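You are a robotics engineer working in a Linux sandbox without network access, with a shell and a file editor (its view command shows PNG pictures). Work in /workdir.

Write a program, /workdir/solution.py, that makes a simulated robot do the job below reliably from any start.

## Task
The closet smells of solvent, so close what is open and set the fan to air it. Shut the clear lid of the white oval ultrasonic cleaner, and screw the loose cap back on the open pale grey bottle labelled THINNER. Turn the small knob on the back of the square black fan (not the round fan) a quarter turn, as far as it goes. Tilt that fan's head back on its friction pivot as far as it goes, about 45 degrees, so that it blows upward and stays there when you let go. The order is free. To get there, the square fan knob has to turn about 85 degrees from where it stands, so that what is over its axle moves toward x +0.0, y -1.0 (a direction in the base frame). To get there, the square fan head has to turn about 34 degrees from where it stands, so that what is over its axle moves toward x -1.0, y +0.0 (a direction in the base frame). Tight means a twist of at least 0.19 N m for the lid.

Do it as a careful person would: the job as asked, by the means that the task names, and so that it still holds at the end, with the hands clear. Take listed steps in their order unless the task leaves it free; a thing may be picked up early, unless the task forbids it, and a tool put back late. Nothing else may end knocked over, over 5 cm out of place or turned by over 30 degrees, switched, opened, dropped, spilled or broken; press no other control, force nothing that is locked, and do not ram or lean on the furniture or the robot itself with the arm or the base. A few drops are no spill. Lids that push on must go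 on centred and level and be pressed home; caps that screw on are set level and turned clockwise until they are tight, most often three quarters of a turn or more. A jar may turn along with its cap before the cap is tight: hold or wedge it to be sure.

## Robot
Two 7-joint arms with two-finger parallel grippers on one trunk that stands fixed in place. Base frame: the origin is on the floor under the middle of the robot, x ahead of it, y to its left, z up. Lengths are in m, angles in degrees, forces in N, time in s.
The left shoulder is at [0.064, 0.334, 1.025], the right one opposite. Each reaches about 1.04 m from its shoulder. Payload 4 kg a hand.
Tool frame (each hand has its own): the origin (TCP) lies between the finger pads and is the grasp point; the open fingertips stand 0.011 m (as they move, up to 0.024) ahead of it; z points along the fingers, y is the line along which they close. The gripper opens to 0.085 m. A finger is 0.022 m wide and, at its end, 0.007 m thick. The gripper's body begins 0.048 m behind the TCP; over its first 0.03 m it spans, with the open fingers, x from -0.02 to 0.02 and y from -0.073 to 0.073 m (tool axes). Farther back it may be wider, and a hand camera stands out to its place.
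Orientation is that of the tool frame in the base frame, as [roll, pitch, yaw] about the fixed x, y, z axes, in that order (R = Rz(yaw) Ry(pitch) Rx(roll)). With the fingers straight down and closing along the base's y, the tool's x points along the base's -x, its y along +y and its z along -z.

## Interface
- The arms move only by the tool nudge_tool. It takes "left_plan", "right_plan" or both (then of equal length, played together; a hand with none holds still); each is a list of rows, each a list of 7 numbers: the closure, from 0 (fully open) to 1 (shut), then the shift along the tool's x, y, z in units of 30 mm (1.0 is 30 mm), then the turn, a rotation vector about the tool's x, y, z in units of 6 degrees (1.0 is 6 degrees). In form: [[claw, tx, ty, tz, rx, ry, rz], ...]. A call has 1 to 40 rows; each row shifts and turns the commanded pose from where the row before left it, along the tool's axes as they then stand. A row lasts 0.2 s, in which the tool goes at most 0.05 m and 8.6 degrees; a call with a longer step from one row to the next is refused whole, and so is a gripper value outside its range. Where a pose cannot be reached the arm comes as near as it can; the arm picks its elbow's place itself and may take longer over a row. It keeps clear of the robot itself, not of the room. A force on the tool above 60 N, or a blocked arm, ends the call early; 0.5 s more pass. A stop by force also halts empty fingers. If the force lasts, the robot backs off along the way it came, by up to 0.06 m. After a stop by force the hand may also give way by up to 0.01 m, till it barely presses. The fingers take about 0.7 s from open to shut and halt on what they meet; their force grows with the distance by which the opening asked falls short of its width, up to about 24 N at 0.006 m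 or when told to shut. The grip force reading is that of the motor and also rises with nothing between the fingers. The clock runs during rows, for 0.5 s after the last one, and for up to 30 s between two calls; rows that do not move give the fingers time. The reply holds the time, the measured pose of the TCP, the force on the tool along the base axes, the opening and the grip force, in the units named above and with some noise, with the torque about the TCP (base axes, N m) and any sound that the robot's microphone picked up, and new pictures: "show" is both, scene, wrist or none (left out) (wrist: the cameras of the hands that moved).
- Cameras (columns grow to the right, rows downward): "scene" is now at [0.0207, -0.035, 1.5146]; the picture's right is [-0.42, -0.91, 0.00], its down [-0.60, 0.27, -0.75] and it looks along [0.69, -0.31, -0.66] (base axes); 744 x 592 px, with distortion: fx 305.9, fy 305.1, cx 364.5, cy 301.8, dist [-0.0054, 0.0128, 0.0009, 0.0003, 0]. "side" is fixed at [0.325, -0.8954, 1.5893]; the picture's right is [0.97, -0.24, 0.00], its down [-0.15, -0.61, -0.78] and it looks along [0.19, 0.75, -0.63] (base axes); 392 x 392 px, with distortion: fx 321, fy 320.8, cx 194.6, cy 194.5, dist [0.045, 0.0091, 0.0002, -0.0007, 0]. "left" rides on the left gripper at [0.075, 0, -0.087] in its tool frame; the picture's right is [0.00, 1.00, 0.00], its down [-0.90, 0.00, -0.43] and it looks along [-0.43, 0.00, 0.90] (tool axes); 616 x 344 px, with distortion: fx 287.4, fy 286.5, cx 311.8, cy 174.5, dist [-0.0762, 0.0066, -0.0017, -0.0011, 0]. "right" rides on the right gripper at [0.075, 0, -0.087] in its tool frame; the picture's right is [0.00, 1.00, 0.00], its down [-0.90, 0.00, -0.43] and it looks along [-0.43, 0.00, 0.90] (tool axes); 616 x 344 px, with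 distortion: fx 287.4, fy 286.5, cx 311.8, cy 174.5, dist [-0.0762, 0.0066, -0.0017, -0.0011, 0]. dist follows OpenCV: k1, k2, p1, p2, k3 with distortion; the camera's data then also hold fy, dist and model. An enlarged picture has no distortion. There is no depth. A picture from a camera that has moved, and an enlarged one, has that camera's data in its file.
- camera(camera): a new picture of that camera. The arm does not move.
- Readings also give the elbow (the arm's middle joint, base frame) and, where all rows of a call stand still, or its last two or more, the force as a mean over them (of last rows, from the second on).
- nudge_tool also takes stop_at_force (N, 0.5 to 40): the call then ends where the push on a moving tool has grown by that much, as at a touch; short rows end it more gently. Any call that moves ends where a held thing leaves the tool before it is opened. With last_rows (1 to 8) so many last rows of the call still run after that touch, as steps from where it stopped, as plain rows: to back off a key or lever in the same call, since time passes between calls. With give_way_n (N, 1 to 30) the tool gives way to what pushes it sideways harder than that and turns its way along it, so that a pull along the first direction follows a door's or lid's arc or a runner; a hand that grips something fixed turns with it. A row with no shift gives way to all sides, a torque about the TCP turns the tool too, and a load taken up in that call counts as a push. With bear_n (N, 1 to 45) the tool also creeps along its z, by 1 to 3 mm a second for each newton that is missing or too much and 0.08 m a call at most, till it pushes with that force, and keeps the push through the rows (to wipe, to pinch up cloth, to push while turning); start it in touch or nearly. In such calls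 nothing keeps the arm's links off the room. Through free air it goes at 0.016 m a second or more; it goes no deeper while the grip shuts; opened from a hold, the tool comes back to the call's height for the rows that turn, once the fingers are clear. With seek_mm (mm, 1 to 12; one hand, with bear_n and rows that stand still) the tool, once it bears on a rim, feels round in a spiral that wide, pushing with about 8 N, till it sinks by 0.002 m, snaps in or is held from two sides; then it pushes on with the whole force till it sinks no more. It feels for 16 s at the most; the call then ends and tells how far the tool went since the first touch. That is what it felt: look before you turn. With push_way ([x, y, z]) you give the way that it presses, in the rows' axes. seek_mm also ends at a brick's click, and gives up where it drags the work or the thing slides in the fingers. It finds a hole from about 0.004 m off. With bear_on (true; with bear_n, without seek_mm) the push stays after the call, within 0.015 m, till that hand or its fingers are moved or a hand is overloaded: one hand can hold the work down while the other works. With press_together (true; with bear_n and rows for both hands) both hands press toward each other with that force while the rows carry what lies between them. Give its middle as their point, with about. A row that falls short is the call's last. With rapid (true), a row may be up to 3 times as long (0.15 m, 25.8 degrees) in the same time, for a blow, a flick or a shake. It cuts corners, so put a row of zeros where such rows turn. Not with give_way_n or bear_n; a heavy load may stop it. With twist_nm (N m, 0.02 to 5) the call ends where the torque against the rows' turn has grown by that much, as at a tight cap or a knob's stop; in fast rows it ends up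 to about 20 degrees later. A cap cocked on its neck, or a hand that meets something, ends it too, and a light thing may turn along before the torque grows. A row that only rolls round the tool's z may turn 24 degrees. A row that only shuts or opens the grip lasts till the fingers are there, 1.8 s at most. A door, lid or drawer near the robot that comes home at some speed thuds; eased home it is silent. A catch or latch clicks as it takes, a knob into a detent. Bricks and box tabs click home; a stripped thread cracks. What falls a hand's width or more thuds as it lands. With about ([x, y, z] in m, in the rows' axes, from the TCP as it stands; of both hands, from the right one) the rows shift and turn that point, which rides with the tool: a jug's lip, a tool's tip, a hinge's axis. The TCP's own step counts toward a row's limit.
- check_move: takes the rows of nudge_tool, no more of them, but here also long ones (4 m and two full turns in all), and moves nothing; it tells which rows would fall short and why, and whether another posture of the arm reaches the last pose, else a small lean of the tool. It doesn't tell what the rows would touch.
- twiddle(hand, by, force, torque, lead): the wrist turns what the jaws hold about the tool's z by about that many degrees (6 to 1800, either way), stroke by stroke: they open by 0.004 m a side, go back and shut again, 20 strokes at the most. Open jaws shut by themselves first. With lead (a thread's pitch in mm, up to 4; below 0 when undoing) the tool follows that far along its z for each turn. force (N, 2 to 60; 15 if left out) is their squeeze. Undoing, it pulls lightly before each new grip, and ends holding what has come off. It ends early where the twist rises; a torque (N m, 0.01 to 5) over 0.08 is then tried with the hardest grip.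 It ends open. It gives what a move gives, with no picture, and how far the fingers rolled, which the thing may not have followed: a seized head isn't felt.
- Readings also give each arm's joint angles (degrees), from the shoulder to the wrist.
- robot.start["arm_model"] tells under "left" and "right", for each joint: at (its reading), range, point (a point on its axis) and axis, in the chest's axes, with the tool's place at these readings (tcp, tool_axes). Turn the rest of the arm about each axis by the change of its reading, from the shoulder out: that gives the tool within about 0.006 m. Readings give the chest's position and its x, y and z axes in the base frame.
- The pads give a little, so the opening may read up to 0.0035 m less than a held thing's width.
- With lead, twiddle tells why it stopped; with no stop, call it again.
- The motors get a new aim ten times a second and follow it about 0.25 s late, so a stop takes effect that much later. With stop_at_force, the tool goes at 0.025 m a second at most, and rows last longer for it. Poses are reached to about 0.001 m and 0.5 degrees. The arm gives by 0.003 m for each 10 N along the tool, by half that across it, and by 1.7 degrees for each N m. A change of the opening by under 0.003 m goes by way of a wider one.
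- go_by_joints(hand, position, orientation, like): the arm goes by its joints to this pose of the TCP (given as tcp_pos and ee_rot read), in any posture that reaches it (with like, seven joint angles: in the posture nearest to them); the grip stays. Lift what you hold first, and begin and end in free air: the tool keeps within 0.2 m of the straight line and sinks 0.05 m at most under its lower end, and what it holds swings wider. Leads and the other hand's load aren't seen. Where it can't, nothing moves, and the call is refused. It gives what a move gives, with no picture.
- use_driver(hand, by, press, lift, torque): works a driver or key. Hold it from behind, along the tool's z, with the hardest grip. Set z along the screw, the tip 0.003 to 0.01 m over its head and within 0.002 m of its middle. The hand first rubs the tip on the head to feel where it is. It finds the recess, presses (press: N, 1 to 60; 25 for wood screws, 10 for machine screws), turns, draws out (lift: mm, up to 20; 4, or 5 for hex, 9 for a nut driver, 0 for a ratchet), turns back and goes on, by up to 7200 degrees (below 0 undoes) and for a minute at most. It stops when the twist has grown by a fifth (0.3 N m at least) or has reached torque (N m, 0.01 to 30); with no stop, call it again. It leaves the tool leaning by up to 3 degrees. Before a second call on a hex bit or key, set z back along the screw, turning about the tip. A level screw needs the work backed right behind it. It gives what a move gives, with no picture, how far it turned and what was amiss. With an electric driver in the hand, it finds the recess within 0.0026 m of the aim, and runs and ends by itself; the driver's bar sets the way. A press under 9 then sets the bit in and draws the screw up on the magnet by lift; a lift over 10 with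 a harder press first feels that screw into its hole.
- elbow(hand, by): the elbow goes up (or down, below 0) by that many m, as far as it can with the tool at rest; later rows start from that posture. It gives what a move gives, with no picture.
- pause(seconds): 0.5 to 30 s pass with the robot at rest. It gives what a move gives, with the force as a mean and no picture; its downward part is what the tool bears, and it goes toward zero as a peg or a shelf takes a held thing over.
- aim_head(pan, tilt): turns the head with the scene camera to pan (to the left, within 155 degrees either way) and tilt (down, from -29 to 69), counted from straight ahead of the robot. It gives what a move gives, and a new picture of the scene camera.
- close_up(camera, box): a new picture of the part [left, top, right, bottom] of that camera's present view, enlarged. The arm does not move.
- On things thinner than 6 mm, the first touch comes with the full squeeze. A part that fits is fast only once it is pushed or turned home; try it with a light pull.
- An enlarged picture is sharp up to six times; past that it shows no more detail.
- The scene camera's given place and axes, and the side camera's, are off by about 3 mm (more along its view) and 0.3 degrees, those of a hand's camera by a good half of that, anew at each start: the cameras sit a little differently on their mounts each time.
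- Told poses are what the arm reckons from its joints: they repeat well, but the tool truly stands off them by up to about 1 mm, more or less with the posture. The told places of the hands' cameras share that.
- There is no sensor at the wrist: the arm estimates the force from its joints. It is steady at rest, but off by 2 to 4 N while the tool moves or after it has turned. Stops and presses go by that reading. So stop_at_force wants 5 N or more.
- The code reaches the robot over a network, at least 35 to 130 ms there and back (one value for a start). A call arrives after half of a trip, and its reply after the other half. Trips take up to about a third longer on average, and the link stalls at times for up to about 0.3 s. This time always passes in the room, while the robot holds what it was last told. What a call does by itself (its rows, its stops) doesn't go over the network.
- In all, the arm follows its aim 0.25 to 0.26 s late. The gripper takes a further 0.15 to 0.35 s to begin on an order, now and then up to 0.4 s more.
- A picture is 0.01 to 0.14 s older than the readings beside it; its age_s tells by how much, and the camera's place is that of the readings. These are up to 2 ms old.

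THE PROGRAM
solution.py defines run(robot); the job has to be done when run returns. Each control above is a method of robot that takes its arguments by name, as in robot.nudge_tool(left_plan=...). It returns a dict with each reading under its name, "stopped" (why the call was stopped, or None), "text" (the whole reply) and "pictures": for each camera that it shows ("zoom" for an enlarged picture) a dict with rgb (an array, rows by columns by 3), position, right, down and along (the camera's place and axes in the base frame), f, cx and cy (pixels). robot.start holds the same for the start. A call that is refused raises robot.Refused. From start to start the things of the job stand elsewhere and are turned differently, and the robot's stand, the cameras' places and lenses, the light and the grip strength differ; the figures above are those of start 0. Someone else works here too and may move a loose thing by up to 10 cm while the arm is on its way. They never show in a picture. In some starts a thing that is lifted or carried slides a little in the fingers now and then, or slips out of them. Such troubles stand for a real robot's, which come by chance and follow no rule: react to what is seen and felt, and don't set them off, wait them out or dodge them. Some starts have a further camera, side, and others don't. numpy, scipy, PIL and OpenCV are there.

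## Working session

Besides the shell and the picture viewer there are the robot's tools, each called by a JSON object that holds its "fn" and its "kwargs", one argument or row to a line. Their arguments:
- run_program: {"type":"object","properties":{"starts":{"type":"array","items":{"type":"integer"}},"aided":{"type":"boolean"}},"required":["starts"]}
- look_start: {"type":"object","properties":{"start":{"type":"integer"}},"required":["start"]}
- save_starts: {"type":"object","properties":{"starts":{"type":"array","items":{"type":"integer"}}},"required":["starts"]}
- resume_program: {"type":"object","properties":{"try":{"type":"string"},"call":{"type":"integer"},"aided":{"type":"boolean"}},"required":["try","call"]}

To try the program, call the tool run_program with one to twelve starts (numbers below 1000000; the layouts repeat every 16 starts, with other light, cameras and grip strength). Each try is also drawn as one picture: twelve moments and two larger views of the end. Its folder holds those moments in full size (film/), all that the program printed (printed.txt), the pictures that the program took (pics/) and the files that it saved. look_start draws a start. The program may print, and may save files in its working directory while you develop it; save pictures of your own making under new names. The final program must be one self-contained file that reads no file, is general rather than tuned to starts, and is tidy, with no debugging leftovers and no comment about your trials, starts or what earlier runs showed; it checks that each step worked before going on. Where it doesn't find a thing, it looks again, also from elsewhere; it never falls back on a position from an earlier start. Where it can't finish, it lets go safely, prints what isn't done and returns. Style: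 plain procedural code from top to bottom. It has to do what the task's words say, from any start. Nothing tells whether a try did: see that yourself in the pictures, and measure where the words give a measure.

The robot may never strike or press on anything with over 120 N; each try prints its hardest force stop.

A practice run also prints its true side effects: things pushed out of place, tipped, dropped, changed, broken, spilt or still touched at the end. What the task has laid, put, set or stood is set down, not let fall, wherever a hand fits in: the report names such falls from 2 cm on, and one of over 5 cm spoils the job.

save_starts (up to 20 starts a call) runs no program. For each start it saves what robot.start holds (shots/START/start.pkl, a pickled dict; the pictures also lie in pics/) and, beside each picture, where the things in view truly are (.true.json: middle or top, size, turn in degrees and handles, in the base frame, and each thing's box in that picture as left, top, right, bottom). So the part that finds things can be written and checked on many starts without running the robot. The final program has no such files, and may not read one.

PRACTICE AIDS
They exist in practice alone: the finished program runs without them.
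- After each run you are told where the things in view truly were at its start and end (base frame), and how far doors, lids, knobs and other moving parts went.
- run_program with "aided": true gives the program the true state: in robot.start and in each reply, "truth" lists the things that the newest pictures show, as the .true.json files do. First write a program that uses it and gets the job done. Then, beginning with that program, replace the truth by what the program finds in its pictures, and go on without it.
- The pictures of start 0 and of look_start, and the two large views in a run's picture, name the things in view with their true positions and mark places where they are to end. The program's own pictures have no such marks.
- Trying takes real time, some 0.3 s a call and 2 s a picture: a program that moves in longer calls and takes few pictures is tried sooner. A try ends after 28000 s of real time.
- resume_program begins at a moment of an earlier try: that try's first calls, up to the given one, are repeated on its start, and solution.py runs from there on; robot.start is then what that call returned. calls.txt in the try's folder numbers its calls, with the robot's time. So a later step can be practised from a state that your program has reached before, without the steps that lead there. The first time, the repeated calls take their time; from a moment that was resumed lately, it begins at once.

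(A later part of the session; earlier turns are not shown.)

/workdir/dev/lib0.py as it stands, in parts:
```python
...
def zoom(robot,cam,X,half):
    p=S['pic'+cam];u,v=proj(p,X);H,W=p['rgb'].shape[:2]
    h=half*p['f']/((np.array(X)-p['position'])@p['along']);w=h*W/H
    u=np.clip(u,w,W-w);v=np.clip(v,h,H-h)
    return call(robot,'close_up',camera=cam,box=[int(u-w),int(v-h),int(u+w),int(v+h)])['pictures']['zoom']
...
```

{"fn": "run_program", "kwargs": {
  "starts": [200003,210004,220006,230007,240009,250011,260005,270008,280010,290012,300000,310015]
}}

```text
start 200003: the program ran to its end; ended at 372 s after 127 calls; force stops 0; side effects: none; picture: runs/027_start200003/film.png
truly, at the start (base frame, m): ultrasonic cleaner lid middle [0.918, -0.237, 0.99], turned to 94.0 degrees (shut 0.0, open 100.0); thinner bottle middle [0.567, 0.044, 0.894], turned 134.0 degrees; square fan knob middle [0.537, -0.479, 0.936], turned to 0.0 degrees (shut 0.0, open 90.0); square fan head middle [0.572, -0.52, 0.895], turned to 8.0 degrees (shut -30.0, open 45.0); wrapped screen middle [0.645, 0.515, 0.883], turned -89.0 degrees; support raft middle [0.765, 0.452, 1.259], turned -86.0 degrees; support raft middle [0.75, 0.565, 1.248], turned -86.0 degrees; wrapped steel tray middle [0.636, 0.52, 0.866], turned -90.0 degrees; printed collar middle [0.517, 0.32, 0.809], turned 110.0 degrees; printed turret middle [0.504, 0.293, 0.816], turned -90.0 degrees; drying tray middle [0.775, 0.526, 1.235], turned -90.0 degrees; wrapped deep tray middle [0.598, 0.504, 0.827], turned -85.0 degrees; wrapped shallow tray middle [0.568, 0.5, 0.807], turned -88.0 degrees; steel tray middle [0.625, 0.515, 0.85], turned -89.0 degrees; printed collar middle [0.546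, 0.307, 0.814], turned 10.0 degrees; printed collar middle [0.491, 0.27, 0.808], turned 160.0 degrees
truly, at the end (base frame, m): ultrasonic cleaner lid middle [0.848, -0.237, 0.919], turned to -0.0 degrees (shut 0.0, open 100.0); thinner bottle middle [0.567, 0.042, 0.894], turned 131.0 degrees; square fan knob middle [0.514, -0.479, 0.908], turned to 89.9 degrees (shut 0.0, open 90.0); square fan head middle [0.569, -0.517, 0.896], turned to 44.9 degrees (shut -30.0, open 45.0); square fan rotor middle [0.567, -0.517, 0.895], turned to 2182599.3 degrees (shut 0.0, open 360.0); printed turret middle [0.504, 0.293, 0.816], turned -90.0 degrees; printed collar middle [0.491, 0.27, 0.808], turned 160.0 degrees; printed collar middle [0.517, 0.32, 0.809], turned 110.0 degrees; printed collar middle [0.51, 0.257, 0.812], turned 60.0 degrees; lid middle [0.567, 0.042, 0.981], turned -2.0 degrees; printed collar middle [0.546, 0.307, 0.814], turned 10.0 degrees; printed turret middle [0.539, 0.268, 0.818], turned -40.0 degrees; parts dish middle [0.528, 0.285, 0.808], turned -90.0 degrees; square fan middle [0.567, -0.517, 0.853], turned 94.0 degrees; support raft middle [0.72, 0.125, 1.279], turned -90.0 degrees; support raft middle [0.765, 0.452, 1.259], turned -86.0 degrees
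truly, parts that move: ultrasonic cleaner lid turns from 0 (shut) to 100 (open) degrees: 94 at the start, -0 to 94 on the way, -0 at the end; square fan knob turns from 0 (shut) to 90 (open) degrees: 0 at the start, 0 to 89.9 on the way, 89.9 at the end; square fan head turns from -30 (shut) to 45 (open) degrees: 8 at the start, 3.8 to 45 on the way, 44.9 at the end; ultrasonic cleaner start button slides from 0 (shut) to 2 (open) mm: -0 at the start, -0 to -0 on the way, -0 at the end; square fan rotor turns from 0 (shut) to 360 (open) degrees: -0 at the start, -0 to 2.1826e+06 on the way, 2.1826e+06 at the end; air pump power button slides from 0 (shut) to 2 (open) mm: -0 at the start, -0 to -0 on the way, -0 at the end; yellow tweezers leg turns from 0 (shut) to 2 (open) degrees: -0 at the start, -0 to -0 on the way, -0 at the end; tapered printer power button slides from 0 (shut) to 2 (open) mm: -0 at the start, -0 to -0 on the way, -0 at the end

start 210004: the program ran to its end; ended at 364 s after 127 calls; force stops 0; side effects: none; picture: runs/027_start210004/film.png
truly, at the start (base frame, m): ultrasonic cleaner lid middle [0.869, -0.287, 0.99], turned to 94.0 degrees (shut 0.0, open 100.0); thinner bottle middle [0.542, 0.028, 0.894], turned -58.0 degrees; square fan knob middle [0.487, -0.529, 0.936], turned to 0.0 degrees (shut 0.0, open 90.0); square fan head middle [0.522, -0.57, 0.895], turned to 8.0 degrees (shut -30.0, open 45.0); tapered printer hood middle [0.706, 0.032, 1.104], turned -91.0 degrees; support raft middle [0.67, 0.075, 1.279], turned -90.0 degrees; support raft middle [0.69, -0.01, 1.294], turned -90.0 degrees; parts tray middle [0.7, 0.044, 1.277], turned -91.0 degrees; tapered printer clean button middle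 [0.601, 0.003, 0.849], slid to -0.0 (shut 0.0, open 0.002); tapered printer print button middle [0.602, 0.038, 0.849], slid to -0.0 (shut 0.0, open 0.002); lid middle [0.45, 0.06, 0.811], turned -90.0 degrees; tapered printer power button middle [0.603, 0.073, 0.849], slid to -0.0 (shut 0.0, open 0.002); wash jar lid middle [0.672, -0.153, 0.887], turned -90.0 degrees; parts lifter middle [0.454, -0.376, 0.808], turned -166.0 degrees; tapered printer middle [0.706, 0.032, 1.015], turned -91.0 degrees; dust blower middle [0.535, -0.408, 0.832], turned -152.0 degrees
truly, at the end (base frame, m): ultrasonic cleaner lid middle [0.798, -0.287, 0.919], turned to -0.0 degrees (shut 0.0, open 100.0); thinner bottle middle [0.54, 0.026, 0.894], turned -57.0 degrees; square fan knob middle [0.466, -0.527, 0.907], turned to 90.0 degrees (shut 0.0, open 90.0); square fan head middle [0.519, -0.568, 0.896], turned to 44.9 degrees (shut -30.0, open 45.0); square fan rotor middle [0.517, -0.568, 0.895], turned to 2188414.3 degrees (shut 0.0, open 360.0); support raft middle [0.715, 0.402, 1.259], turned -86.0 degrees; printed turret middle [0.454, 0.243, 0.816], turned -90.0 degrees; printed collar middle [0.467, 0.27, 0.809], turned 110.0 degrees; printed collar middle [0.496, 0.257, 0.814], turned 10.0 degrees; printed collar middle [0.441, 0.22, 0.808], turned 160.0 degrees; wrapped screen middle [0.595, 0.465, 0.883], turned -89.0 degrees; printed collar middle [0.46, 0.207, 0.812], turned 60.0 degrees; printed turret middle [0.489, 0.218, 0.818], turned -40.0 degrees; parts dish middle [0.478, 0.235, 0.808], turned -90.0 degrees; lid middle [0.54, 0.026, 0.981], turned 3.0 degrees; drying tray middle [0.725, 0.476, 1.235], turned -90.0 degrees
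truly, parts that move: ultrasonic cleaner lid turns from 0 (shut) to 100 (open) degrees: 94 at the start, -0 to 94 on the way, -0 at the end; square fan knob turns from 0 (shut) to 90 (open) degrees: 0 at the start, 0 to 90 on the way, 90 at the end; square fan head turns from -30 (shut) to 45 (open) degrees: 8 at the start, 5.5 to 45 on the way, 44.9 at the end; tapered printer clean button slides from 0 (shut) to 2 (open) mm: -0 at the start, -0 to -0 on the way, -0 at the end; tapered printer print button slides from 0 (shut) to 2 (open) mm: -0 at the start, -0 to -0 on the way, -0 at the end; tapered printer power button slides from 0 (shut) to 2 (open) mm: -0 at the start, -0 to -0 on the way, -0 at the end; ultrasonic cleaner start button slides from 0 (shut) to 2 (open) mm: -0 at the start, -0 to -0 on the way, -0 at the end; air pump power button slides from 0 (shut) to 2 (open) mm: -0 at the start, -0 to -0 on the way, -0 at the end

start 220006: the program ran to its end; ended at 356 s after 127 calls; force stops 0; side effects: none; picture: runs/027_start220006/film.png
truly, at the start (base frame, m): ultrasonic cleaner lid middle [0.868, -0.237, 0.99], turned to 94.0 degrees (shut 0.0, open 100.0); thinner bottle middle [0.526, 0.041, 0.894], turned 10.0 degrees; square fan knob middle [0.487, -0.479, 0.936], turned to 0.0 degrees (shut 0.0, open 90.0); square fan head middle [0.522, -0.52, 0.895], turned to 8.0 degrees (shut -30.0, open 45.0); tapered printer hood middle [0.706, 0.082, 1.104], turned -91.0 degrees; support raft middle [0.69, 0.04, 1.294], turned -90.0 degrees; support raft middle [0.67, 0.125, 1.279], turned -90.0 degrees; parts tray middle [0.7, 0.094, 1.277], turned -91.0 degrees; tapered printer clean button middle [0.601, 0.053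, 0.849], slid to -0.0 (shut 0.0, open 0.002); wash jar lid middle [0.672, -0.103, 0.887], turned -90.0 degrees; tapered printer print button middle [0.602, 0.088, 0.849], slid to -0.0 (shut 0.0, open 0.002); lid middle [0.45, 0.11, 0.811], turned -90.0 degrees; tapered printer power button middle [0.603, 0.123, 0.849], slid to -0.0 (shut 0.0, open 0.002); drill bit card middle [0.805, -0.09, 1.304], turned -90.0 degrees; dust blower middle [0.535, -0.359, 0.832], turned -152.0 degrees; tapered printer middle [0.706, 0.082, 1.015], turned -91.0 degrees
truly, at the end (base frame, m): ultrasonic cleaner lid middle [0.798, -0.237, 0.919], turned to -0.0 degrees (shut 0.0, open 100.0); thinner bottle middle [0.522, 0.043, 0.894], turned 12.0 degrees; square fan knob middle [0.47, -0.473, 0.907], turned to 90.0 degrees (shut 0.0, open 90.0); square fan head middle [0.523, -0.514, 0.896], turned to 44.9 degrees (shut -30.0, open 45.0); square fan rotor middle [0.521, -0.514, 0.895], turned to 2133133.4 degrees (shut 0.0, open 360.0); printed turret middle [0.454, 0.293, 0.816], turned -90.0 degrees; lid middle [0.522, 0.043, 0.98], turned -8.0 degrees; printed collar middle [0.467, 0.32, 0.809], turned 110.0 degrees; printed collar middle [0.441, 0.27, 0.808], turned 160.0 degrees; printed collar middle [0.496, 0.307, 0.814], turned 10.0 degrees; printed collar middle [0.46, 0.257, 0.812], turned 60.0 degrees; printed turret middle [0.489, 0.268, 0.818], turned -40.0 degrees; parts dish middle [0.478, 0.285, 0.808], turned -90.0 degrees; support raft middle [0.67, 0.125, 1.279], turned -90.0 degrees; support raft middle [0.715, 0.452, 1.259], turned -86.0 degrees; square fan middle [0.521, -0.514, 0.853], turned 91.0 degrees
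truly, parts that move: ultrasonic cleaner lid turns from 0 (shut) to 100 (open) degrees: 94 at the start, -0 to 94 on the way, -0 at the end; square fan knob turns from 0 (shut) to 90 (open) degrees: 0 at the start, 0 to 90 on the way, 90 at the end; square fan head turns from -30 (shut) to 45 (open) degrees: 8 at the start, 6.6 to 45 on the way, 44.9 at the end; tapered printer clean button slides from 0 (shut) to 2 (open) mm: -0 at the start, -0 to -0 on the way, -0 at the end; tapered printer print button slides from 0 (shut) to 2 (open) mm: -0 at the start, -0 to -0 on the way, -0 at the end; tapered printer power button slides from 0 (shut) to 2 (open) mm: -0 at the start, -0 to -0 on the way, -0 at the end; ultrasonic cleaner start button slides from 0 (shut) to 2 (open) mm: -0 at the start, -0 to -0 on the way, -0 at the end; air pump power button slides from 0 (shut) to 2 (open) mm: -0 at the start, -0 to -0 on the way, -0 at the end

start 230007: the program ran to its end; ended at 355 s after 131 calls; force stops 0; side effects: none; picture: runs/027_start230007/film.png
truly, at the start (base frame, m): ultrasonic cleaner lid middle [0.918, -0.287, 0.99], turned to 94.0 degrees (shut 0.0, open 100.0); thinner bottle middle [0.563, 0.007, 0.894], turned -78.0 degrees; square fan knob middle [0.537, -0.529, 0.936], turned to 0.0 degrees (shut 0.0, open 90.0); square fan head middle [0.572, -0.57, 0.895], turned to 8.0 degrees (shut -30.0, open 45.0); support raft middle [0.72, 0.075, 1.279], turned -90.0 degrees; tapered printer hood middle [0.756, 0.032, 1.104], turned -91.0 degrees; support raft middle [0.74, -0.01, 1.294], turned -90.0 degrees; parts tray middle [0.75, 0.044, 1.277], turned -91.0 degrees; lid middle [0.5, 0.06, 0.811], turned -90.0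 degrees; tapered printer clean button middle [0.651, 0.003, 0.849], slid to -0.0 (shut 0.0, open 0.002); tapered printer print button middle [0.652, 0.038, 0.849], slid to -0.0 (shut 0.0, open 0.002); tapered printer power button middle [0.653, 0.073, 0.849], slid to -0.0 (shut 0.0, open 0.002); nozzle case middle [0.55, 0.108, 0.808], turned -102.0 degrees; wash jar lid middle [0.722, -0.153, 0.887], turned -90.0 degrees; tapered printer middle [0.756, 0.032, 1.015], turned -91.0 degrees; printed paddle middle [0.618, 0.137, 0.808], turned -102.0 degrees
truly, at the end (base frame, m): ultrasonic cleaner lid middle [0.848, -0.287, 0.919], turned to -0.0 degrees (shut 0.0, open 100.0); thinner bottle middle [0.561, 0.008, 0.894], turned -78.0 degrees; square fan knob middle [0.52, -0.528, 0.907], turned to 90.0 degrees (shut 0.0, open 90.0); square fan head middle [0.573, -0.569, 0.896], turned to 44.9 degrees (shut -30.0, open 45.0); printed turret middle [0.504, 0.243, 0.816], turned -90.0 degrees; printed collar middle [0.517, 0.27, 0.809], turned 110.0 degrees; printed collar middle [0.491, 0.22, 0.808], turned 160.0 degrees; printed collar middle [0.546, 0.257, 0.814], turned 10.0 degrees; printed collar middle [0.51, 0.207, 0.812], turned 60.0 degrees; printed turret middle [0.539, 0.218, 0.818], turned -40.0 degrees; parts dish middle [0.528, 0.235, 0.808], turned -90.0 degrees; lid middle [0.561, 0.008, 0.981], turned 1.0 degrees; support raft middle [0.765, 0.402, 1.259], turned -86.0 degrees; wrapped screen middle [0.645, 0.465, 0.883], turned -89.0 degrees; square fan middle [0.571, -0.569, 0.853], turned 90.0 degrees; wrapped steel tray middle [0.636, 0.47, 0.866], turned -90.0 degrees
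truly, parts that move: ultrasonic cleaner lid turns from 0 (shut) to 100 (open) degrees: 94 at the start, -0 to 94 on the way, -0 at the end; square fan knob turns from 0 (shut) to 90 (open) degrees: 0 at the start, 0 to 90 on the way, 90 at the end; square fan head turns from -30 (shut) to 45 (open) degrees: 8 at the start, 8 to 45 on the way, 44.9 at the end; tapered printer clean button slides from 0 (shut) to 2 (open) mm: -0 at the start, -0 to -0 on the way, -0 at the end; tapered printer print button slides from 0 (shut) to 2 (open) mm: -0 at the start, -0 to -0 on the way, -0 at the end; tapered printer power button slides from 0 (shut) to 2 (open) mm: -0 at the start, -0 to -0 on the way, -0 at the end; ultrasonic cleaner start button slides from 0 (shut) to 2 (open) mm: -0 at the start, -0 to -0 on the way, -0 at the end; air pump power button slides from 0 (shut) to 2 (open) mm: -0 at the start, -0 to -0 on the way, -0 at the end

start 240009: the program ran to its end; ended at 356 s after 128 calls; force stops 0; side effects: none; picture: runs/027_start240009/film.png
truly, at the start (base frame, m): ultrasonic cleaner lid middle [0.868, -0.237, 0.99], turned to 94.0 degrees (shut 0.0, open 100.0); thinner bottle middle [0.534, 0.04, 0.894], turned -108.0 degrees; square fan knob middle [0.487, -0.479, 0.936], turned to 0.0 degrees (shut 0.0, open 90.0); square fan head middle [0.522, -0.52, 0.895], turned to 8.0 degrees (shut -30.0, open 45.0); support raft middle [0.69, 0.04, 1.294], turned -90.0 degrees; tapered printer hood middle [0.706, 0.082, 1.104], turned -91.0 degrees; support raft middle [0.67, 0.125, 1.279], turned -90.0 degrees; parts tray middle [0.7, 0.094, 1.277], turned -91.0 degrees; wash jar lid middle [0.672, -0.103, 0.887], turned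 -90.0 degrees; tapered printer clean button middle [0.601, 0.053, 0.849], slid to -0.0 (shut 0.0, open 0.002); tapered printer print button middle [0.602, 0.088, 0.849], slid to -0.0 (shut 0.0, open 0.002); plastic scraper middle [0.48, -0.159, 0.808], turned -148.0 degrees; drill bit card middle [0.805, -0.09, 1.304], turned -90.0 degrees; lid middle [0.45, 0.11, 0.811], turned -90.0 degrees; tapered printer power button middle [0.603, 0.123, 0.849], slid to -0.0 (shut 0.0, open 0.002); hand towel middle [0.498, -0.197, 0.803], its own corners [[0.402, -0.003, 0.805], [0.381, -0.362, 0.793], [0.583, -0.387, 0.803], [0.606, -0.027, 0.803]], 100% lying open
truly, at the end (base frame, m): ultrasonic cleaner lid middle [0.798, -0.237, 0.919], turned to -0.0 degrees (shut 0.0, open 100.0); thinner bottle middle [0.531, 0.042, 0.894], turned -106.0 degrees; square fan knob middle [0.469, -0.48, 0.907], turned to 90.0 degrees (shut 0.0, open 90.0); square fan head middle [0.521, -0.522, 0.896], turned to 44.9 degrees (shut -30.0, open 45.0); square fan rotor middle [0.52, -0.522, 0.895], turned to 2147076.6 degrees (shut 0.0, open 360.0); printed turret middle [0.454, 0.293, 0.816], turned -90.0 degrees; printed collar middle [0.467, 0.32, 0.809], turned 110.0 degrees; printed collar middle [0.441, 0.27, 0.808], turned 160.0 degrees; printed collar middle [0.496, 0.307, 0.814], turned 10.0 degrees; printed collar middle [0.46, 0.257, 0.812], turned 60.0 degrees; lid middle [0.531, 0.042, 0.981], turned 2.0 degrees; printed turret middle [0.489, 0.268, 0.818], turned -40.0 degrees; parts dish middle [0.478, 0.285, 0.808], turned -90.0 degrees; support raft middle [0.67, 0.125, 1.279], turned -90.0 degrees; support raft middle [0.715, 0.452, 1.259], turned -86.0 degrees; square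 fan middle [0.52, -0.522, 0.853], turned 90.0 degrees
truly, parts that move: ultrasonic cleaner lid turns from 0 (shut) to 100 (open) degrees: 94 at the start, -0 to 94 on the way, -0 at the end; square fan knob turns from 0 (shut) to 90 (open) degrees: 0 at the start, 0 to 90 on the way, 90 at the end; square fan head turns from -30 (shut) to 45 (open) degrees: 8 at the start, 7.5 to 45 on the way, 44.9 at the end; tapered printer clean button slides from 0 (shut) to 2 (open) mm: -0 at the start, -0 to -0 on the way, -0 at the end; tapered printer print button slides from 0 (shut) to 2 (open) mm: -0 at the start, -0 to -0 on the way, -0 at the end; tapered printer power button slides from 0 (shut) to 2 (open) mm: -0 at the start, -0 to -0 on the way, -0 at the end; ultrasonic cleaner start button slides from 0 (shut) to 2 (open) mm: -0 at the start, -0 to -0 on the way, -0 at the end; air pump power button slides from 0 (shut) to 2 (open) mm: -0 at the start, -0 to -0 on the way, -0 at the end

start 250011: the program ran to its end; ended at 361 s after 127 calls; force stops 0; side effects: none; picture: runs/027_start250011/film.png
truly, at the start (base frame, m): ultrasonic cleaner lid middle [0.818, -0.287, 0.99], turned to 94.0 degrees (shut 0.0, open 100.0); thinner bottle middle [0.48, 0.013, 0.894], turned -16.0 degrees; square fan knob middle [0.437, -0.529, 0.936], turned to 0.0 degrees (shut 0.0, open 90.0); square fan head middle [0.472, -0.57, 0.895], turned to 8.0 degrees (shut -30.0, open 45.0); support raft middle [0.64, -0.01, 1.294], turned -90.0 degrees; tapered printer hood middle [0.656, 0.032, 1.104], turned -91.0 degrees; support raft middle [0.62, 0.075, 1.279], turned -90.0 degrees; parts tray middle [0.65, 0.044, 1.277], turned -91.0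 degrees; square fan middle [0.47, -0.57, 0.853], turned 90.0 degrees; tapered printer clean button middle [0.551, 0.003, 0.849], slid to -0.0 (shut 0.0, open 0.002); lid middle [0.4, 0.06, 0.811], turned -90.0 degrees; dust blower middle [0.484, -0.409, 0.832], turned -152.0 degrees; tapered printer print button middle [0.552, 0.038, 0.849], slid to -0.0 (shut 0.0, open 0.002); wash jar lid middle [0.622, -0.153, 0.887], turned -90.0 degrees; plastic scraper middle [0.43, -0.209, 0.808], turned -148.0 degrees; nozzle gauge middle [0.608, -0.412, 0.894], turned -62.0 degrees
truly, at the end (base frame, m): ultrasonic cleaner lid middle [0.748, -0.287, 0.919], turned to -0.0 degrees (shut 0.0, open 100.0); thinner bottle middle [0.477, 0.012, 0.894], turned -16.0 degrees; square fan knob middle [0.419, -0.526, 0.907], turned to 90.0 degrees (shut 0.0, open 90.0); square fan head middle [0.472, -0.567, 0.896], turned to 44.9 degrees (shut -30.0, open 45.0); square fan rotor middle [0.47, -0.567, 0.895], turned to 2158324.6 degrees (shut 0.0, open 360.0); support raft middle [0.665, 0.402, 1.259], turned -86.0 degrees; drying tray middle [0.675, 0.476, 1.235], turned -90.0 degrees; support raft middle [0.65, 0.515, 1.248], turned -86.0 degrees; wrapped screen middle [0.545, 0.465, 0.883], turned -89.0 degrees; printed collar middle [0.446, 0.257, 0.814], turned 10.0 degrees; printed collar middle [0.417, 0.27, 0.809], turned 110.0 degrees; printed turret middle [0.404, 0.243, 0.816], turned -90.0 degrees; wrapped steel tray middle [0.536, 0.47, 0.866], turned -90.0 degrees; printed turret middle [0.439, 0.218, 0.818], turned -40.0 degrees; support raft middle [0.62, 0.075, 1.279], turned -90.0 degrees; printed collar middle [0.391, 0.22, 0.808], turned 160.0 degrees
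truly, parts that move: ultrasonic cleaner lid turns from 0 (shut) to 100 (open) degrees: 94 at the start, -0 to 94 on the way, -0 at the end; square fan knob turns from 0 (shut) to 90 (open) degrees: 0 at the start, 0 to 90 on the way, 90 at the end; square fan head turns from -30 (shut) to 45 (open) degrees: 8 at the start, 6.9 to 45 on the way, 44.9 at the end; tapered printer clean button slides from 0 (shut) to 2 (open) mm: -0 at the start, -0 to -0 on the way, -0 at the end; tapered printer print button slides from 0 (shut) to 2 (open) mm: -0 at the start, -0 to -0 on the way, -0 at the end; ultrasonic cleaner start button slides from 0 (shut) to 2 (open) mm: -0 at the start, -0 to -0 on the way, -0 at the end; air pump power button slides from 0 (shut) to 2 (open) mm: -0 at the start, -0 to -0 on the way, -0 at the end; airbrush trigger slides from 0 (shut) to 3 (open) mm: -0 at the start, -0 to -0 on the way, -0 at the end

start 260005: the program ran to its end; ended at 355 s after 128 calls; force stops 0; side effects: none; picture: runs/027_start260005/film.png
truly, at the start (base frame, m): ultrasonic cleaner lid middle [0.868, -0.287, 0.99], turned to 94.0 degrees (shut 0.0, open 100.0); thinner bottle middle [0.544, -0.012, 0.894], turned 112.0 degrees; square fan knob middle [0.487, -0.529, 0.936], turned to 0.0 degrees (shut 0.0, open 90.0); square fan head middle [0.522, -0.57, 0.895], turned to 8.0 degrees (shut -30.0, open 45.0); support raft middle [0.69, -0.01, 1.294], turned -90.0 degrees; support raft middle [0.67, 0.075, 1.279], turned -90.0 degrees; tapered printer hood middle [0.706, 0.032, 1.104], turned -91.0 degrees; parts tray middle [0.7, 0.044, 1.277], turned -91.0 degrees; parts lifter middle [0.454, -0.376, 0.808], turned -166.0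 degrees; dust blower middle [0.534, -0.409, 0.832], turned -152.0 degrees; lid middle [0.45, 0.06, 0.811], turned -90.0 degrees; tapered printer clean button middle [0.601, 0.003, 0.849], slid to -0.0 (shut 0.0, open 0.002); plastic scraper middle [0.48, -0.209, 0.808], turned -148.0 degrees; tweezers middle [0.494, -0.324, 0.808], turned -146.0 degrees; yellow tweezers leg middle [0.498, -0.315, 0.808], turned to -0.0 degrees (shut 0.0, open 2.0); tapered printer print button middle [0.602, 0.038, 0.849], slid to -0.0 (shut 0.0, open 0.002)
truly, at the end (base frame, m): ultrasonic cleaner lid middle [0.798, -0.287, 0.919], turned to -0.0 degrees (shut 0.0, open 100.0); thinner bottle middle [0.543, -0.013, 0.894], turned 107.0 degrees; square fan knob middle [0.469, -0.532, 0.907], turned to 90.0 degrees (shut 0.0, open 90.0); square fan head middle [0.522, -0.573, 0.896], turned to 44.9 degrees (shut -30.0, open 45.0); square fan rotor middle [0.52, -0.573, 0.895], turned to 2135771.0 degrees (shut 0.0, open 360.0); support raft middle [0.715, 0.402, 1.259], turned -86.0 degrees; printed turret middle [0.454, 0.243, 0.816], turned -90.0 degrees; printed collar middle [0.467, 0.27, 0.809], turned 110.0 degrees; printed collar middle [0.496, 0.257, 0.814], turned 10.0 degrees; printed collar middle [0.441, 0.22, 0.808], turned 160.0 degrees; wrapped screen middle [0.595, 0.465, 0.883], turned -89.0 degrees; printed collar middle [0.46, 0.207, 0.812], turned 60.0 degrees; printed turret middle [0.489, 0.218, 0.818], turned -40.0 degrees; parts dish middle [0.478, 0.235, 0.808], turned -90.0 degrees; drying tray middle [0.725, 0.476, 1.235], turned -90.0 degrees; wrapped steel tray middle [0.586, 0.47, 0.866], turned -90.0 degrees
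truly, parts that move: ultrasonic cleaner lid turns from 0 (shut) to 100 (open) degrees: 94 at the start, -0 to 94 on the way, -0 at the end; square fan knob turns from 0 (shut) to 90 (open) degrees: 0 at the start, 0 to 90 on the way, 90 at the end; square fan head turns from -30 (shut) to 45 (open) degrees: 8 at the start, 7.2 to 45 on the way, 44.9 at the end; tapered printer clean button slides from 0 (shut) to 2 (open) mm: -0 at the start, -0 to -0 on the way, -0 at the end; yellow tweezers leg turns from 0 (shut) to 2 (open) degrees: -0 at the start, -0 to -0 on the way, -0 at the end; tapered printer print button slides from 0 (shut) to 2 (open) mm: -0 at the start, -0 to -0 on the way, -0 at the end; ultrasonic cleaner start button slides from 0 (shut) to 2 (open) mm: -0 at the start, -0 to -0 on the way, -0 at the end; air pump power button slides from 0 (shut) to 2 (open) mm: -0 at the start, -0 to -0 on the way, -0 at the end

start 270008: the program ran to its end; ended at 362 s after 128 calls; force stops 0; side effects: none; picture: runs/027_start270008/film.png
truly, at the start (base frame, m): ultrasonic cleaner lid middle [0.818, -0.287, 0.99], turned to 94.0 degrees (shut 0.0, open 100.0); thinner bottle middle [0.465, 0.042, 0.894], turned 6.0 degrees; square fan knob middle [0.437, -0.529, 0.936], turned to 0.0 degrees (shut 0.0, open 90.0); square fan head middle [0.472, -0.57, 0.895], turned to 8.0 degrees (shut -30.0, open 45.0); support raft middle [0.64, -0.01, 1.294], turned -90.0 degrees; tapered printer hood middle [0.656, 0.032, 1.104], turned -91.0 degrees; support raft middle [0.62, 0.075, 1.279], turned -90.0 degrees; parts tray middle [0.65, 0.044, 1.277], turned -91.0 degrees; tapered printer clean button middle [0.551, 0.003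, 0.849], slid to -0.0 (shut 0.0, open 0.002); lid middle [0.4, 0.06, 0.811], turned -90.0 degrees; tapered printer print button middle [0.552, 0.038, 0.849], slid to -0.0 (shut 0.0, open 0.002); wash jar lid middle [0.622, -0.153, 0.887], turned -90.0 degrees; tapered printer power button middle [0.553, 0.073, 0.849], slid to -0.0 (shut 0.0, open 0.002); plastic scraper middle [0.43, -0.209, 0.808], turned -148.0 degrees; dust blower middle [0.484, -0.409, 0.832], turned -152.0 degrees; parts lifter middle [0.404, -0.376, 0.808], turned -166.0 degrees
truly, at the end (base frame, m): ultrasonic cleaner lid middle [0.748, -0.287, 0.919], turned to -0.0 degrees (shut 0.0, open 100.0); thinner bottle middle [0.465, 0.041, 0.894], turned 1.0 degrees; square fan head middle [0.47, -0.572, 0.896], turned to 44.9 degrees (shut -30.0, open 45.0); square fan rotor middle [0.469, -0.572, 0.895], turned to 2155531.0 degrees (shut 0.0, open 360.0); support raft middle [0.665, 0.402, 1.259], turned -86.0 degrees; drying tray middle [0.675, 0.476, 1.235], turned -90.0 degrees; lid middle [0.465, 0.041, 0.981], turned -14.0 degrees; support raft middle [0.65, 0.515, 1.248], turned -86.0 degrees; wrapped screen middle [0.545, 0.465, 0.883], turned -89.0 degrees; printed collar middle [0.446, 0.257, 0.814], turned 10.0 degrees; printed collar middle [0.417, 0.27, 0.809], turned 110.0 degrees; printed turret middle [0.404, 0.243, 0.816], turned -90.0 degrees; wrapped steel tray middle [0.536, 0.47, 0.866], turned -90.0 degrees; printed turret middle [0.439, 0.218, 0.818], turned -40.0 degrees; support raft middle [0.62, 0.075, 1.279], turned -90.0 degrees; printed collar middle [0.391, 0.22, 0.808], turned 160.0 degrees
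truly, parts that move: ultrasonic cleaner lid turns from 0 (shut) to 100 (open) degrees: 94 at the start, -0 to 94 on the way, -0 at the end; square fan knob turns from 0 (shut) to 90 (open) degrees: 0 at the start, 0 to 90 on the way, 90 at the end; square fan head turns from -30 (shut) to 45 (open) degrees: 8 at the start, 5.2 to 45 on the way, 44.9 at the end; tapered printer clean button slides from 0 (shut) to 2 (open) mm: -0 at the start, -0 to -0 on the way, -0 at the end; tapered printer print button slides from 0 (shut) to 2 (open) mm: -0 at the start, -0 to -0 on the way, -0 at the end; tapered printer power button slides from 0 (shut) to 2 (open) mm: -0 at the start, -0 to -0 on the way, -0 at the end; ultrasonic cleaner start button slides from 0 (shut) to 2 (open) mm: -0 at the start, -0 to -0 on the way, -0 at the end; air pump power button slides from 0 (shut) to 2 (open) mm: -0 at the start, -0 to -0 on the way, -0 at the end

start 280010: the program ran to its end; ended at 351 s after 128 calls; force stops 0; side effects: none; picture: runs/027_start280010/film.png
truly, at the start (base frame, m): ultrasonic cleaner lid middle [0.918, -0.237, 0.99], turned to 94.0 degrees (shut 0.0, open 100.0); thinner bottle middle [0.562, 0.071, 0.894], turned 86.0 degrees; square fan knob middle [0.537, -0.479, 0.936], turned to 0.0 degrees (shut 0.0, open 90.0); square fan head middle [0.572, -0.52, 0.895], turned to 8.0 degrees (shut -30.0, open 45.0); support raft middle [0.72, 0.125, 1.279], turned -90.0 degrees; tapered printer hood middle [0.756, 0.082, 1.104], turned -91.0 degrees; support raft middle [0.74, 0.04, 1.294], turned -90.0 degrees; parts tray middle [0.75, 0.094, 1.277], turned -91.0 degrees; lid middle [0.5, 0.11, 0.811], turned -90.0 degrees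; tapered printer clean button middle [0.651, 0.053, 0.849], slid to -0.0 (shut 0.0, open 0.002); tapered printer print button middle [0.652, 0.088, 0.849], slid to -0.0 (shut 0.0, open 0.002); tapered printer power button middle [0.653, 0.123, 0.849], slid to -0.0 (shut 0.0, open 0.002); nozzle case middle [0.55, 0.158, 0.808], turned -102.0 degrees; parts lifter middle [0.504, -0.326, 0.808], turned -166.0 degrees; wash jar lid middle [0.722, -0.103, 0.887], turned -90.0 degrees; dust blower middle [0.585, -0.359, 0.832], turned -152.0 degrees
truly, at the end (base frame, m): ultrasonic cleaner lid middle [0.848, -0.237, 0.919], turned to -0.0 degrees (shut 0.0, open 100.0); thinner bottle middle [0.565, 0.074, 0.894], turned 81.0 degrees; square fan knob middle [0.517, -0.484, 0.907], turned to 89.9 degrees (shut 0.0, open 90.0); square fan head middle [0.571, -0.524, 0.896], turned to 44.9 degrees (shut -30.0, open 45.0); square fan rotor middle [0.569, -0.524, 0.895], turned to 2124769.1 degrees (shut 0.0, open 360.0); lid middle [0.565, 0.074, 0.981], turned -4.0 degrees; printed turret middle [0.504, 0.293, 0.816], turned -90.0 degrees; printed collar middle [0.491, 0.27, 0.808], turned 160.0 degrees; printed collar middle [0.517, 0.32, 0.809], turned 110.0 degrees; printed collar middle [0.51, 0.257, 0.812], turned 60.0 degrees; printed collar middle [0.546, 0.307, 0.814], turned 10.0 degrees; printed turret middle [0.539, 0.268, 0.818], turned -40.0 degrees; parts dish middle [0.528, 0.285, 0.808], turned -90.0 degrees; square fan middle [0.569, -0.524, 0.853], turned 92.0 degrees; support raft middle [0.72, 0.125, 1.279], turned -90.0 degrees; support raft middle [0.765, 0.452, 1.259], turned -86.0 degrees
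truly, parts that move: ultrasonic cleaner lid turns from 0 (shut) to 100 (open) degrees: 94 at the start, -0 to 94 on the way, -0 at the end; square fan knob turns from 0 (shut) to 90 (open) degrees: 0 at the start, 0 to 90 on the way, 89.9 at the end; square fan head turns from -30 (shut) to 45 (open) degrees: 8 at the start, 4.7 to 45 on the way, 44.9 at the end; tapered printer clean button slides from 0 (shut) to 2 (open) mm: -0 at the start, -0 to -0 on the way, -0 at the end; tapered printer print button slides from 0 (shut) to 2 (open) mm: -0 at the start, -0 to -0 on the way, -0 at the end; tapered printer power button slides from 0 (shut) to 2 (open) mm: -0 at the start, -0 to -0 on the way, -0 at the end; ultrasonic cleaner start button slides from 0 (shut) to 2 (open) mm: -0 at the start, -0 to -0 on the way, -0 at the end; air pump power button slides from 0 (shut) to 2 (open) mm: -0 at the start, -0 to -0 on the way, -0 at the end

start 290012: the program ran to its end; ended at 358 s after 127 calls; force stops 0; side effects: none; picture: runs/027_start290012/film.png
truly, at the start (base frame, m): ultrasonic cleaner lid middle [0.868, -0.237, 0.99], turned to 94.0 degrees (shut 0.0, open 100.0); thinner bottle middle [0.529, 0.064, 0.894], turned 57.0 degrees; square fan knob middle [0.487, -0.479, 0.936], turned to 0.0 degrees (shut 0.0, open 90.0); square fan head middle [0.522, -0.52, 0.895], turned to 8.0 degrees (shut -30.0, open 45.0); support raft middle [0.69, 0.04, 1.294], turned -90.0 degrees; tapered printer hood middle [0.706, 0.082, 1.104], turned -91.0 degrees; support raft middle [0.67, 0.125, 1.279], turned -90.0 degrees; parts tray middle [0.7, 0.094, 1.277], turned -91.0 degrees; wash jar lid middle [0.672, -0.103, 0.887],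 turned -90.0 degrees; tapered printer clean button middle [0.601, 0.053, 0.849], slid to -0.0 (shut 0.0, open 0.002); tapered printer print button middle [0.602, 0.088, 0.849], slid to -0.0 (shut 0.0, open 0.002); plastic scraper middle [0.48, -0.159, 0.808], turned -148.0 degrees; drill bit card middle [0.805, -0.09, 1.304], turned -90.0 degrees; lid middle [0.45, 0.11, 0.811], turned -90.0 degrees; tapered printer power button middle [0.603, 0.123, 0.849], slid to -0.0 (shut 0.0, open 0.002); tapered printer middle [0.706, 0.082, 1.015], turned -91.0 degrees
truly, at the end (base frame, m): ultrasonic cleaner lid middle [0.798, -0.237, 0.919], turned to -0.0 degrees (shut 0.0, open 100.0); thinner bottle middle [0.531, 0.064, 0.894], turned 56.0 degrees; square fan knob middle [0.465, -0.48, 0.907], turned to 90.0 degrees (shut 0.0, open 90.0); square fan head middle [0.519, -0.519, 0.896], turned to 44.9 degrees (shut -30.0, open 45.0); square fan rotor middle [0.518, -0.519, 0.895], turned to 2152682.5 degrees (shut 0.0, open 360.0); lid middle [0.531, 0.064, 0.981], turned 0.0 degrees; printed turret middle [0.454, 0.293, 0.816], turned -90.0 degrees; printed collar middle [0.467, 0.32, 0.809], turned 110.0 degrees; printed collar middle [0.441, 0.27, 0.808], turned 160.0 degrees; printed collar middle [0.496, 0.307, 0.814], turned 10.0 degrees; printed collar middle [0.46, 0.257, 0.812], turned 60.0 degrees; printed turret middle [0.489, 0.268, 0.818], turned -40.0 degrees; parts dish middle [0.478, 0.285, 0.808], turned -90.0 degrees; support raft middle [0.67, 0.125, 1.279], turned -90.0 degrees; support raft middle [0.715, 0.452, 1.259], turned -86.0 degrees; square fan middle [0.518, -0.519, 0.853], turned 92.0 degrees
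truly, parts that move: ultrasonic cleaner lid turns from 0 (shut) to 100 (open) degrees: 94 at the start, -0 to 94 on the way, -0 at the end; square fan knob turns from 0 (shut) to 90 (open) degrees: 0 at the start, 0 to 90 on the way, 90 at the end; square fan head turns from -30 (shut) to 45 (open) degrees: 8 at the start, 3.9 to 45 on the way, 44.9 at the end; tapered printer clean button slides from 0 (shut) to 2 (open) mm: -0 at the start, -0 to -0 on the way, -0 at the end; tapered printer print button slides from 0 (shut) to 2 (open) mm: -0 at the start, -0 to -0 on the way, -0 at the end; tapered printer power button slides from 0 (shut) to 2 (open) mm: -0 at the start, -0 to -0 on the way, -0 at the end; ultrasonic cleaner start button slides from 0 (shut) to 2 (open) mm: -0 at the start, -0 to -0 on the way, -0 at the end; air pump power button slides from 0 (shut) to 2 (open) mm: -0 at the start, -0 to -0 on the way, -0 at the end

start 300000: the program ran to its end; ended at 368 s after 128 calls; force stops 0; side effects: none; picture: runs/027_start300000/film.png
truly, at the start (base frame, m): ultrasonic cleaner lid middle [0.869, -0.237, 0.99], turned to 94.0 degrees (shut 0.0, open 100.0); thinner bottle middle [0.546, 0.059, 0.894], turned -95.0 degrees; square fan knob middle [0.487, -0.479, 0.936], turned to 0.0 degrees (shut 0.0, open 90.0); square fan head middle [0.522, -0.52, 0.895], turned to 8.0 degrees (shut -30.0, open 45.0); tapered printer hood middle [0.706, 0.082, 1.104], turned -91.0 degrees; support raft middle [0.69, 0.04, 1.294], turned -90.0 degrees; support raft middle [0.67, 0.125, 1.279], turned -90.0 degrees; parts tray middle [0.7, 0.094, 1.277], turned -91.0 degrees; tapered printer clean button middle [0.601, 0.053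, 0.849], slid to -0.0 (shut 0.0, open 0.002); tapered printer print button middle [0.602, 0.088, 0.849], slid to -0.0 (shut 0.0, open 0.002); wash jar lid middle [0.672, -0.103, 0.887], turned -90.0 degrees; lid middle [0.45, 0.11, 0.811], turned -90.0 degrees; tapered printer power button middle [0.603, 0.123, 0.849], slid to -0.0 (shut 0.0, open 0.002); tapered printer middle [0.706, 0.082, 1.015], turned -91.0 degrees; drill bit card middle [0.805, -0.09, 1.304], turned -90.0 degrees; plastic scraper middle [0.48, -0.159, 0.808], turned -148.0 degrees
truly, at the end (base frame, m): ultrasonic cleaner lid middle [0.798, -0.237, 0.919], turned to -0.0 degrees (shut 0.0, open 100.0); thinner bottle middle [0.545, 0.057, 0.894], turned -96.0 degrees; square fan knob middle [0.462, -0.485, 0.907], turned to 90.0 degrees (shut 0.0, open 90.0); square fan head middle [0.517, -0.523, 0.896], turned to 44.9 degrees (shut -30.0, open 45.0); square fan rotor middle [0.515, -0.523, 0.895], turned to 2199067.4 degrees (shut 0.0, open 360.0); printed turret middle [0.454, 0.293, 0.816], turned -90.0 degrees; lid middle [0.545, 0.057, 0.981], turned -1.0 degrees; printed collar middle [0.467, 0.32, 0.809], turned 110.0 degrees; printed collar middle [0.441, 0.27, 0.808], turned 160.0 degrees; printed collar middle [0.496, 0.307, 0.814], turned 10.0 degrees; printed collar middle [0.46, 0.257, 0.812], turned 60.0 degrees; printed turret middle [0.489, 0.268, 0.818], turned -40.0 degrees; parts dish middle [0.478, 0.285, 0.808], turned -90.0 degrees; support raft middle [0.67, 0.125, 1.279], turned -90.0 degrees; support raft middle [0.715, 0.452, 1.259], turned -86.0 degrees; square fan middle [0.515, -0.523, 0.853], turned 94.0 degrees
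truly, parts that move: ultrasonic cleaner lid turns from 0 (shut) to 100 (open) degrees: 94 at the start, -0 to 94 on the way, -0 at the end; square fan knob turns from 0 (shut) to 90 (open) degrees: 0 at the start, 0 to 90 on the way, 90 at the end; square fan head turns from -30 (shut) to 45 (open) degrees: 8 at the start, 1.9 to 45 on the way, 44.9 at the end; tapered printer clean button slides from 0 (shut) to 2 (open) mm: -0 at the start, -0 to -0 on the way, -0 at the end; tapered printer print button slides from 0 (shut) to 2 (open) mm: -0 at the start, -0 to -0 on the way, -0 at the end; tapered printer power button slides from 0 (shut) to 2 (open) mm: -0 at the start, -0 to -0 on the way, -0 at the end; ultrasonic cleaner start button slides from 0 (shut) to 2 (open) mm: -0 at the start, -0 to -0 on the way, -0 at the end; air pump power button slides from 0 (shut) to 2 (open) mm: -0 at the start, -0 to -0 on the way, -0 at the end

start 310015: the program ran to its end; ended at 366 s after 127 calls; force stops 0; side effects: none; picture: runs/027_start310015/film.png
truly, at the start (base frame, m): ultrasonic cleaner lid middle [0.868, -0.287, 0.99], turned to 94.0 degrees (shut 0.0, open 100.0); thinner bottle middle [0.526, 0.004, 0.894], turned -3.0 degrees; square fan knob middle [0.487, -0.529, 0.936], turned to 0.0 degrees (shut 0.0, open 90.0); square fan head middle [0.522, -0.57, 0.895], turned to 8.0 degrees (shut -30.0, open 45.0); tapered printer hood middle [0.706, 0.032, 1.104], turned -91.0 degrees; support raft middle [0.69, -0.01, 1.294], turned -90.0 degrees; support raft middle [0.67, 0.075, 1.279], turned -90.0 degrees; parts tray middle [0.7, 0.044, 1.277], turned -91.0 degrees; tapered printer clean button middle [0.601, 0.003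, 0.849], slid to -0.0 (shut 0.0, open 0.002); tapered printer print button middle [0.602, 0.038, 0.849], slid to -0.0 (shut 0.0, open 0.002); wash jar lid middle [0.672, -0.153, 0.887], turned -90.0 degrees; lid middle [0.45, 0.06, 0.811], turned -90.0 degrees; tapered printer power button middle [0.603, 0.073, 0.849], slid to -0.0 (shut 0.0, open 0.002); tapered printer middle [0.706, 0.032, 1.015], turned -91.0 degrees; drill bit card middle [0.805, -0.14, 1.304], turned -90.0 degrees; nozzle case middle [0.5, 0.108, 0.808], turned -102.0 degrees
truly, at the end (base frame, m): ultrasonic cleaner lid middle [0.798, -0.287, 0.919], turned to -0.0 degrees (shut 0.0, open 100.0); thinner bottle middle [0.522, 0.003, 0.894], turned -9.0 degrees; square fan knob middle [0.471, -0.525, 0.907], turned to 89.8 degrees (shut 0.0, open 90.0); square fan head middle [0.525, -0.566, 0.896], turned to 44.9 degrees (shut -30.0, open 45.0); square fan rotor middle [0.523, -0.566, 0.895], turned to 2213797.4 degrees (shut 0.0, open 360.0); support raft middle [0.715, 0.402, 1.259], turned -86.0 degrees; printed turret middle [0.454, 0.243, 0.816], turned -90.0 degrees; printed collar middle [0.467, 0.27, 0.809], turned 110.0 degrees; printed collar middle [0.496, 0.257, 0.814], turned 10.0 degrees; printed collar middle [0.441, 0.22, 0.808], turned 160.0 degrees; wrapped screen middle [0.595, 0.465, 0.883], turned -89.0 degrees; printed collar middle [0.46, 0.207, 0.812], turned 60.0 degrees; printed turret middle [0.489, 0.218, 0.818], turned -40.0 degrees; parts dish middle [0.478, 0.235, 0.808], turned -90.0 degrees; drying tray middle [0.725, 0.476, 1.235], turned -90.0 degrees; wrapped steel tray middle [0.586, 0.47, 0.866], turned -90.0 degrees
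truly, parts that move: ultrasonic cleaner lid turns from 0 (shut) to 100 (open) degrees: 94 at the start, -0 to 94 on the way, -0 at the end; square fan knob turns from 0 (shut) to 90 (open) degrees: 0 at the start, 0 to 90 on the way, 89.8 at the end; square fan head turns from -30 (shut) to 45 (open) degrees: 8 at the start, 6.8 to 45 on the way, 44.9 at the end; tapered printer clean button slides from 0 (shut) to 2 (open) mm: -0 at the start, -0 to -0 on the way, -0 at the end; tapered printer print button slides from 0 (shut) to 2 (open) mm: -0 at the start, -0 to -0 on the way, -0 at the end; tapered printer power button slides from 0 (shut) to 2 (open) mm: -0 at the start, -0 to -0 on the way, -0 at the end; ultrasonic cleaner start button slides from 0 (shut) to 2 (open) mm: -0 at the start, -0 to -0 on the way, -0 at the end; air pump power button slides from 0 (shut) to 2 (open) mm: -0 at the start, -0 to -0 on the way, -0 at the end
```

```bash
cd /workdir; cmp solution.py dev/final_v1.py && echo same; ls runs | tail -15; for s in 250011 260005 310015 230007; do ls runs/027_start$s/pics | tail -4; wc -l runs/027_start$s/calls.txt; done
```

```text
same
026_start0
026_start1
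026_start8
027_start200003
027_start210004
027_start220006
027_start230007
027_start240009
027_start250011
027_start260005
027_start270008
027_start280010
027_start290012
027_start300000
027_start310015
157_zoom.json
157_zoom.png
158_zoom.json
158_zoom.png
127 runs/027_start250011/calls.txt
158_zoom.json
158_zoom.png
159_zoom.json
159_zoom.png
128 runs/027_start260005/calls.txt
157_zoom.json
157_zoom.png
158_zoom.json
158_zoom.png
127 runs/027_start310015/calls.txt
161_zoom.json
161_zoom.png
162_zoom.json
162_zoom.png
131 runs/027_start230007/calls.txt
```

```bash
cd /workdir; ls runs/027_start250011 runs/027_start250011/film; python3 - <<'E'
import glob
from PIL import Image, ImageDraw
ds=sorted(glob.glob('runs/027_start*'))
W,H=480,360
sheet=Image.new('RGB',(W*4,H*3))
for i,d in enumerate(ds):
    f=sorted(glob.glob(d+'/pics/*zoom.png'))[-1]
    im=Image.open(f).convert('RGB'); im.thumbnail((W,H))
    sheet.paste(im,((i%4)*W,(i//4)*H))
    ImageDraw.Draw(sheet).text(((i%4)*W+4,(i//4)*H+4),d[-6:],fill=(255,0,0))
sheet.save('dev/final_caps.png')
E
tail -45 runs/027_start230007/calls.txt | cut -c1-220
```

```text
runs/027_start250011:
calls.txt
film
film.png
pics
printed.txt
solution.py

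runs/027_start250011/film:
00_0s.png
01_30s.png
02_46s.png
03_73s.png
04_97s.png
05_117s.png
06_154s.png
07_182s.png
08_221s.png
09_262s.png
10_309s.png
11_361s.png
87 226.1 s nudge_tool
88 227.7 s nudge_tool
89 228.5 s nudge_tool
90 229.8 s nudge_tool
91 231.2 s go_by_joints
92 231.3 s close_up
93 233.4 s nudge_tool
94 233.4 s close_up
95 237.1 s nudge_tool
96 238.9 s nudge_tool
97 240.9 s nudge_tool
98 241.9 s nudge_tool
99 244.4 s go_by_joints
100 245.4 s nudge_tool
101 245.5 s close_up
102 247.2 s nudge_tool
103 253.3 s twiddle
104 255.2 s nudge_tool
105 261.6 s twiddle
106 263.6 s nudge_tool
107 269.6 s twiddle
108 271.6 s nudge_tool
109 277.7 s twiddle
110 279.7 s nudge_tool
111 285.9 s twiddle
112 287.9 s nudge_tool
113 300.3 s twiddle
114 301.4 s nudge_tool
115 313.8 s twiddle
116 314.6 s nudge_tool
117 326.6 s twiddle
118 328.0 s nudge_tool
119 329.4 s nudge_tool
120 330.2 s nudge_tool
121 332.0 s nudge_tool
122 334.7 s go_by_joints
123 335.9 s nudge_tool
124 337.4 s nudge_tool
125 339.0 s nudge_tool
126 341.8 s go_by_joints
127 345.8 s go_by_joints
128 350.1 s go_by_joints
129 353.5 s go_by_joints
130 353.6 s close_up
131 354.7 s close_up
```

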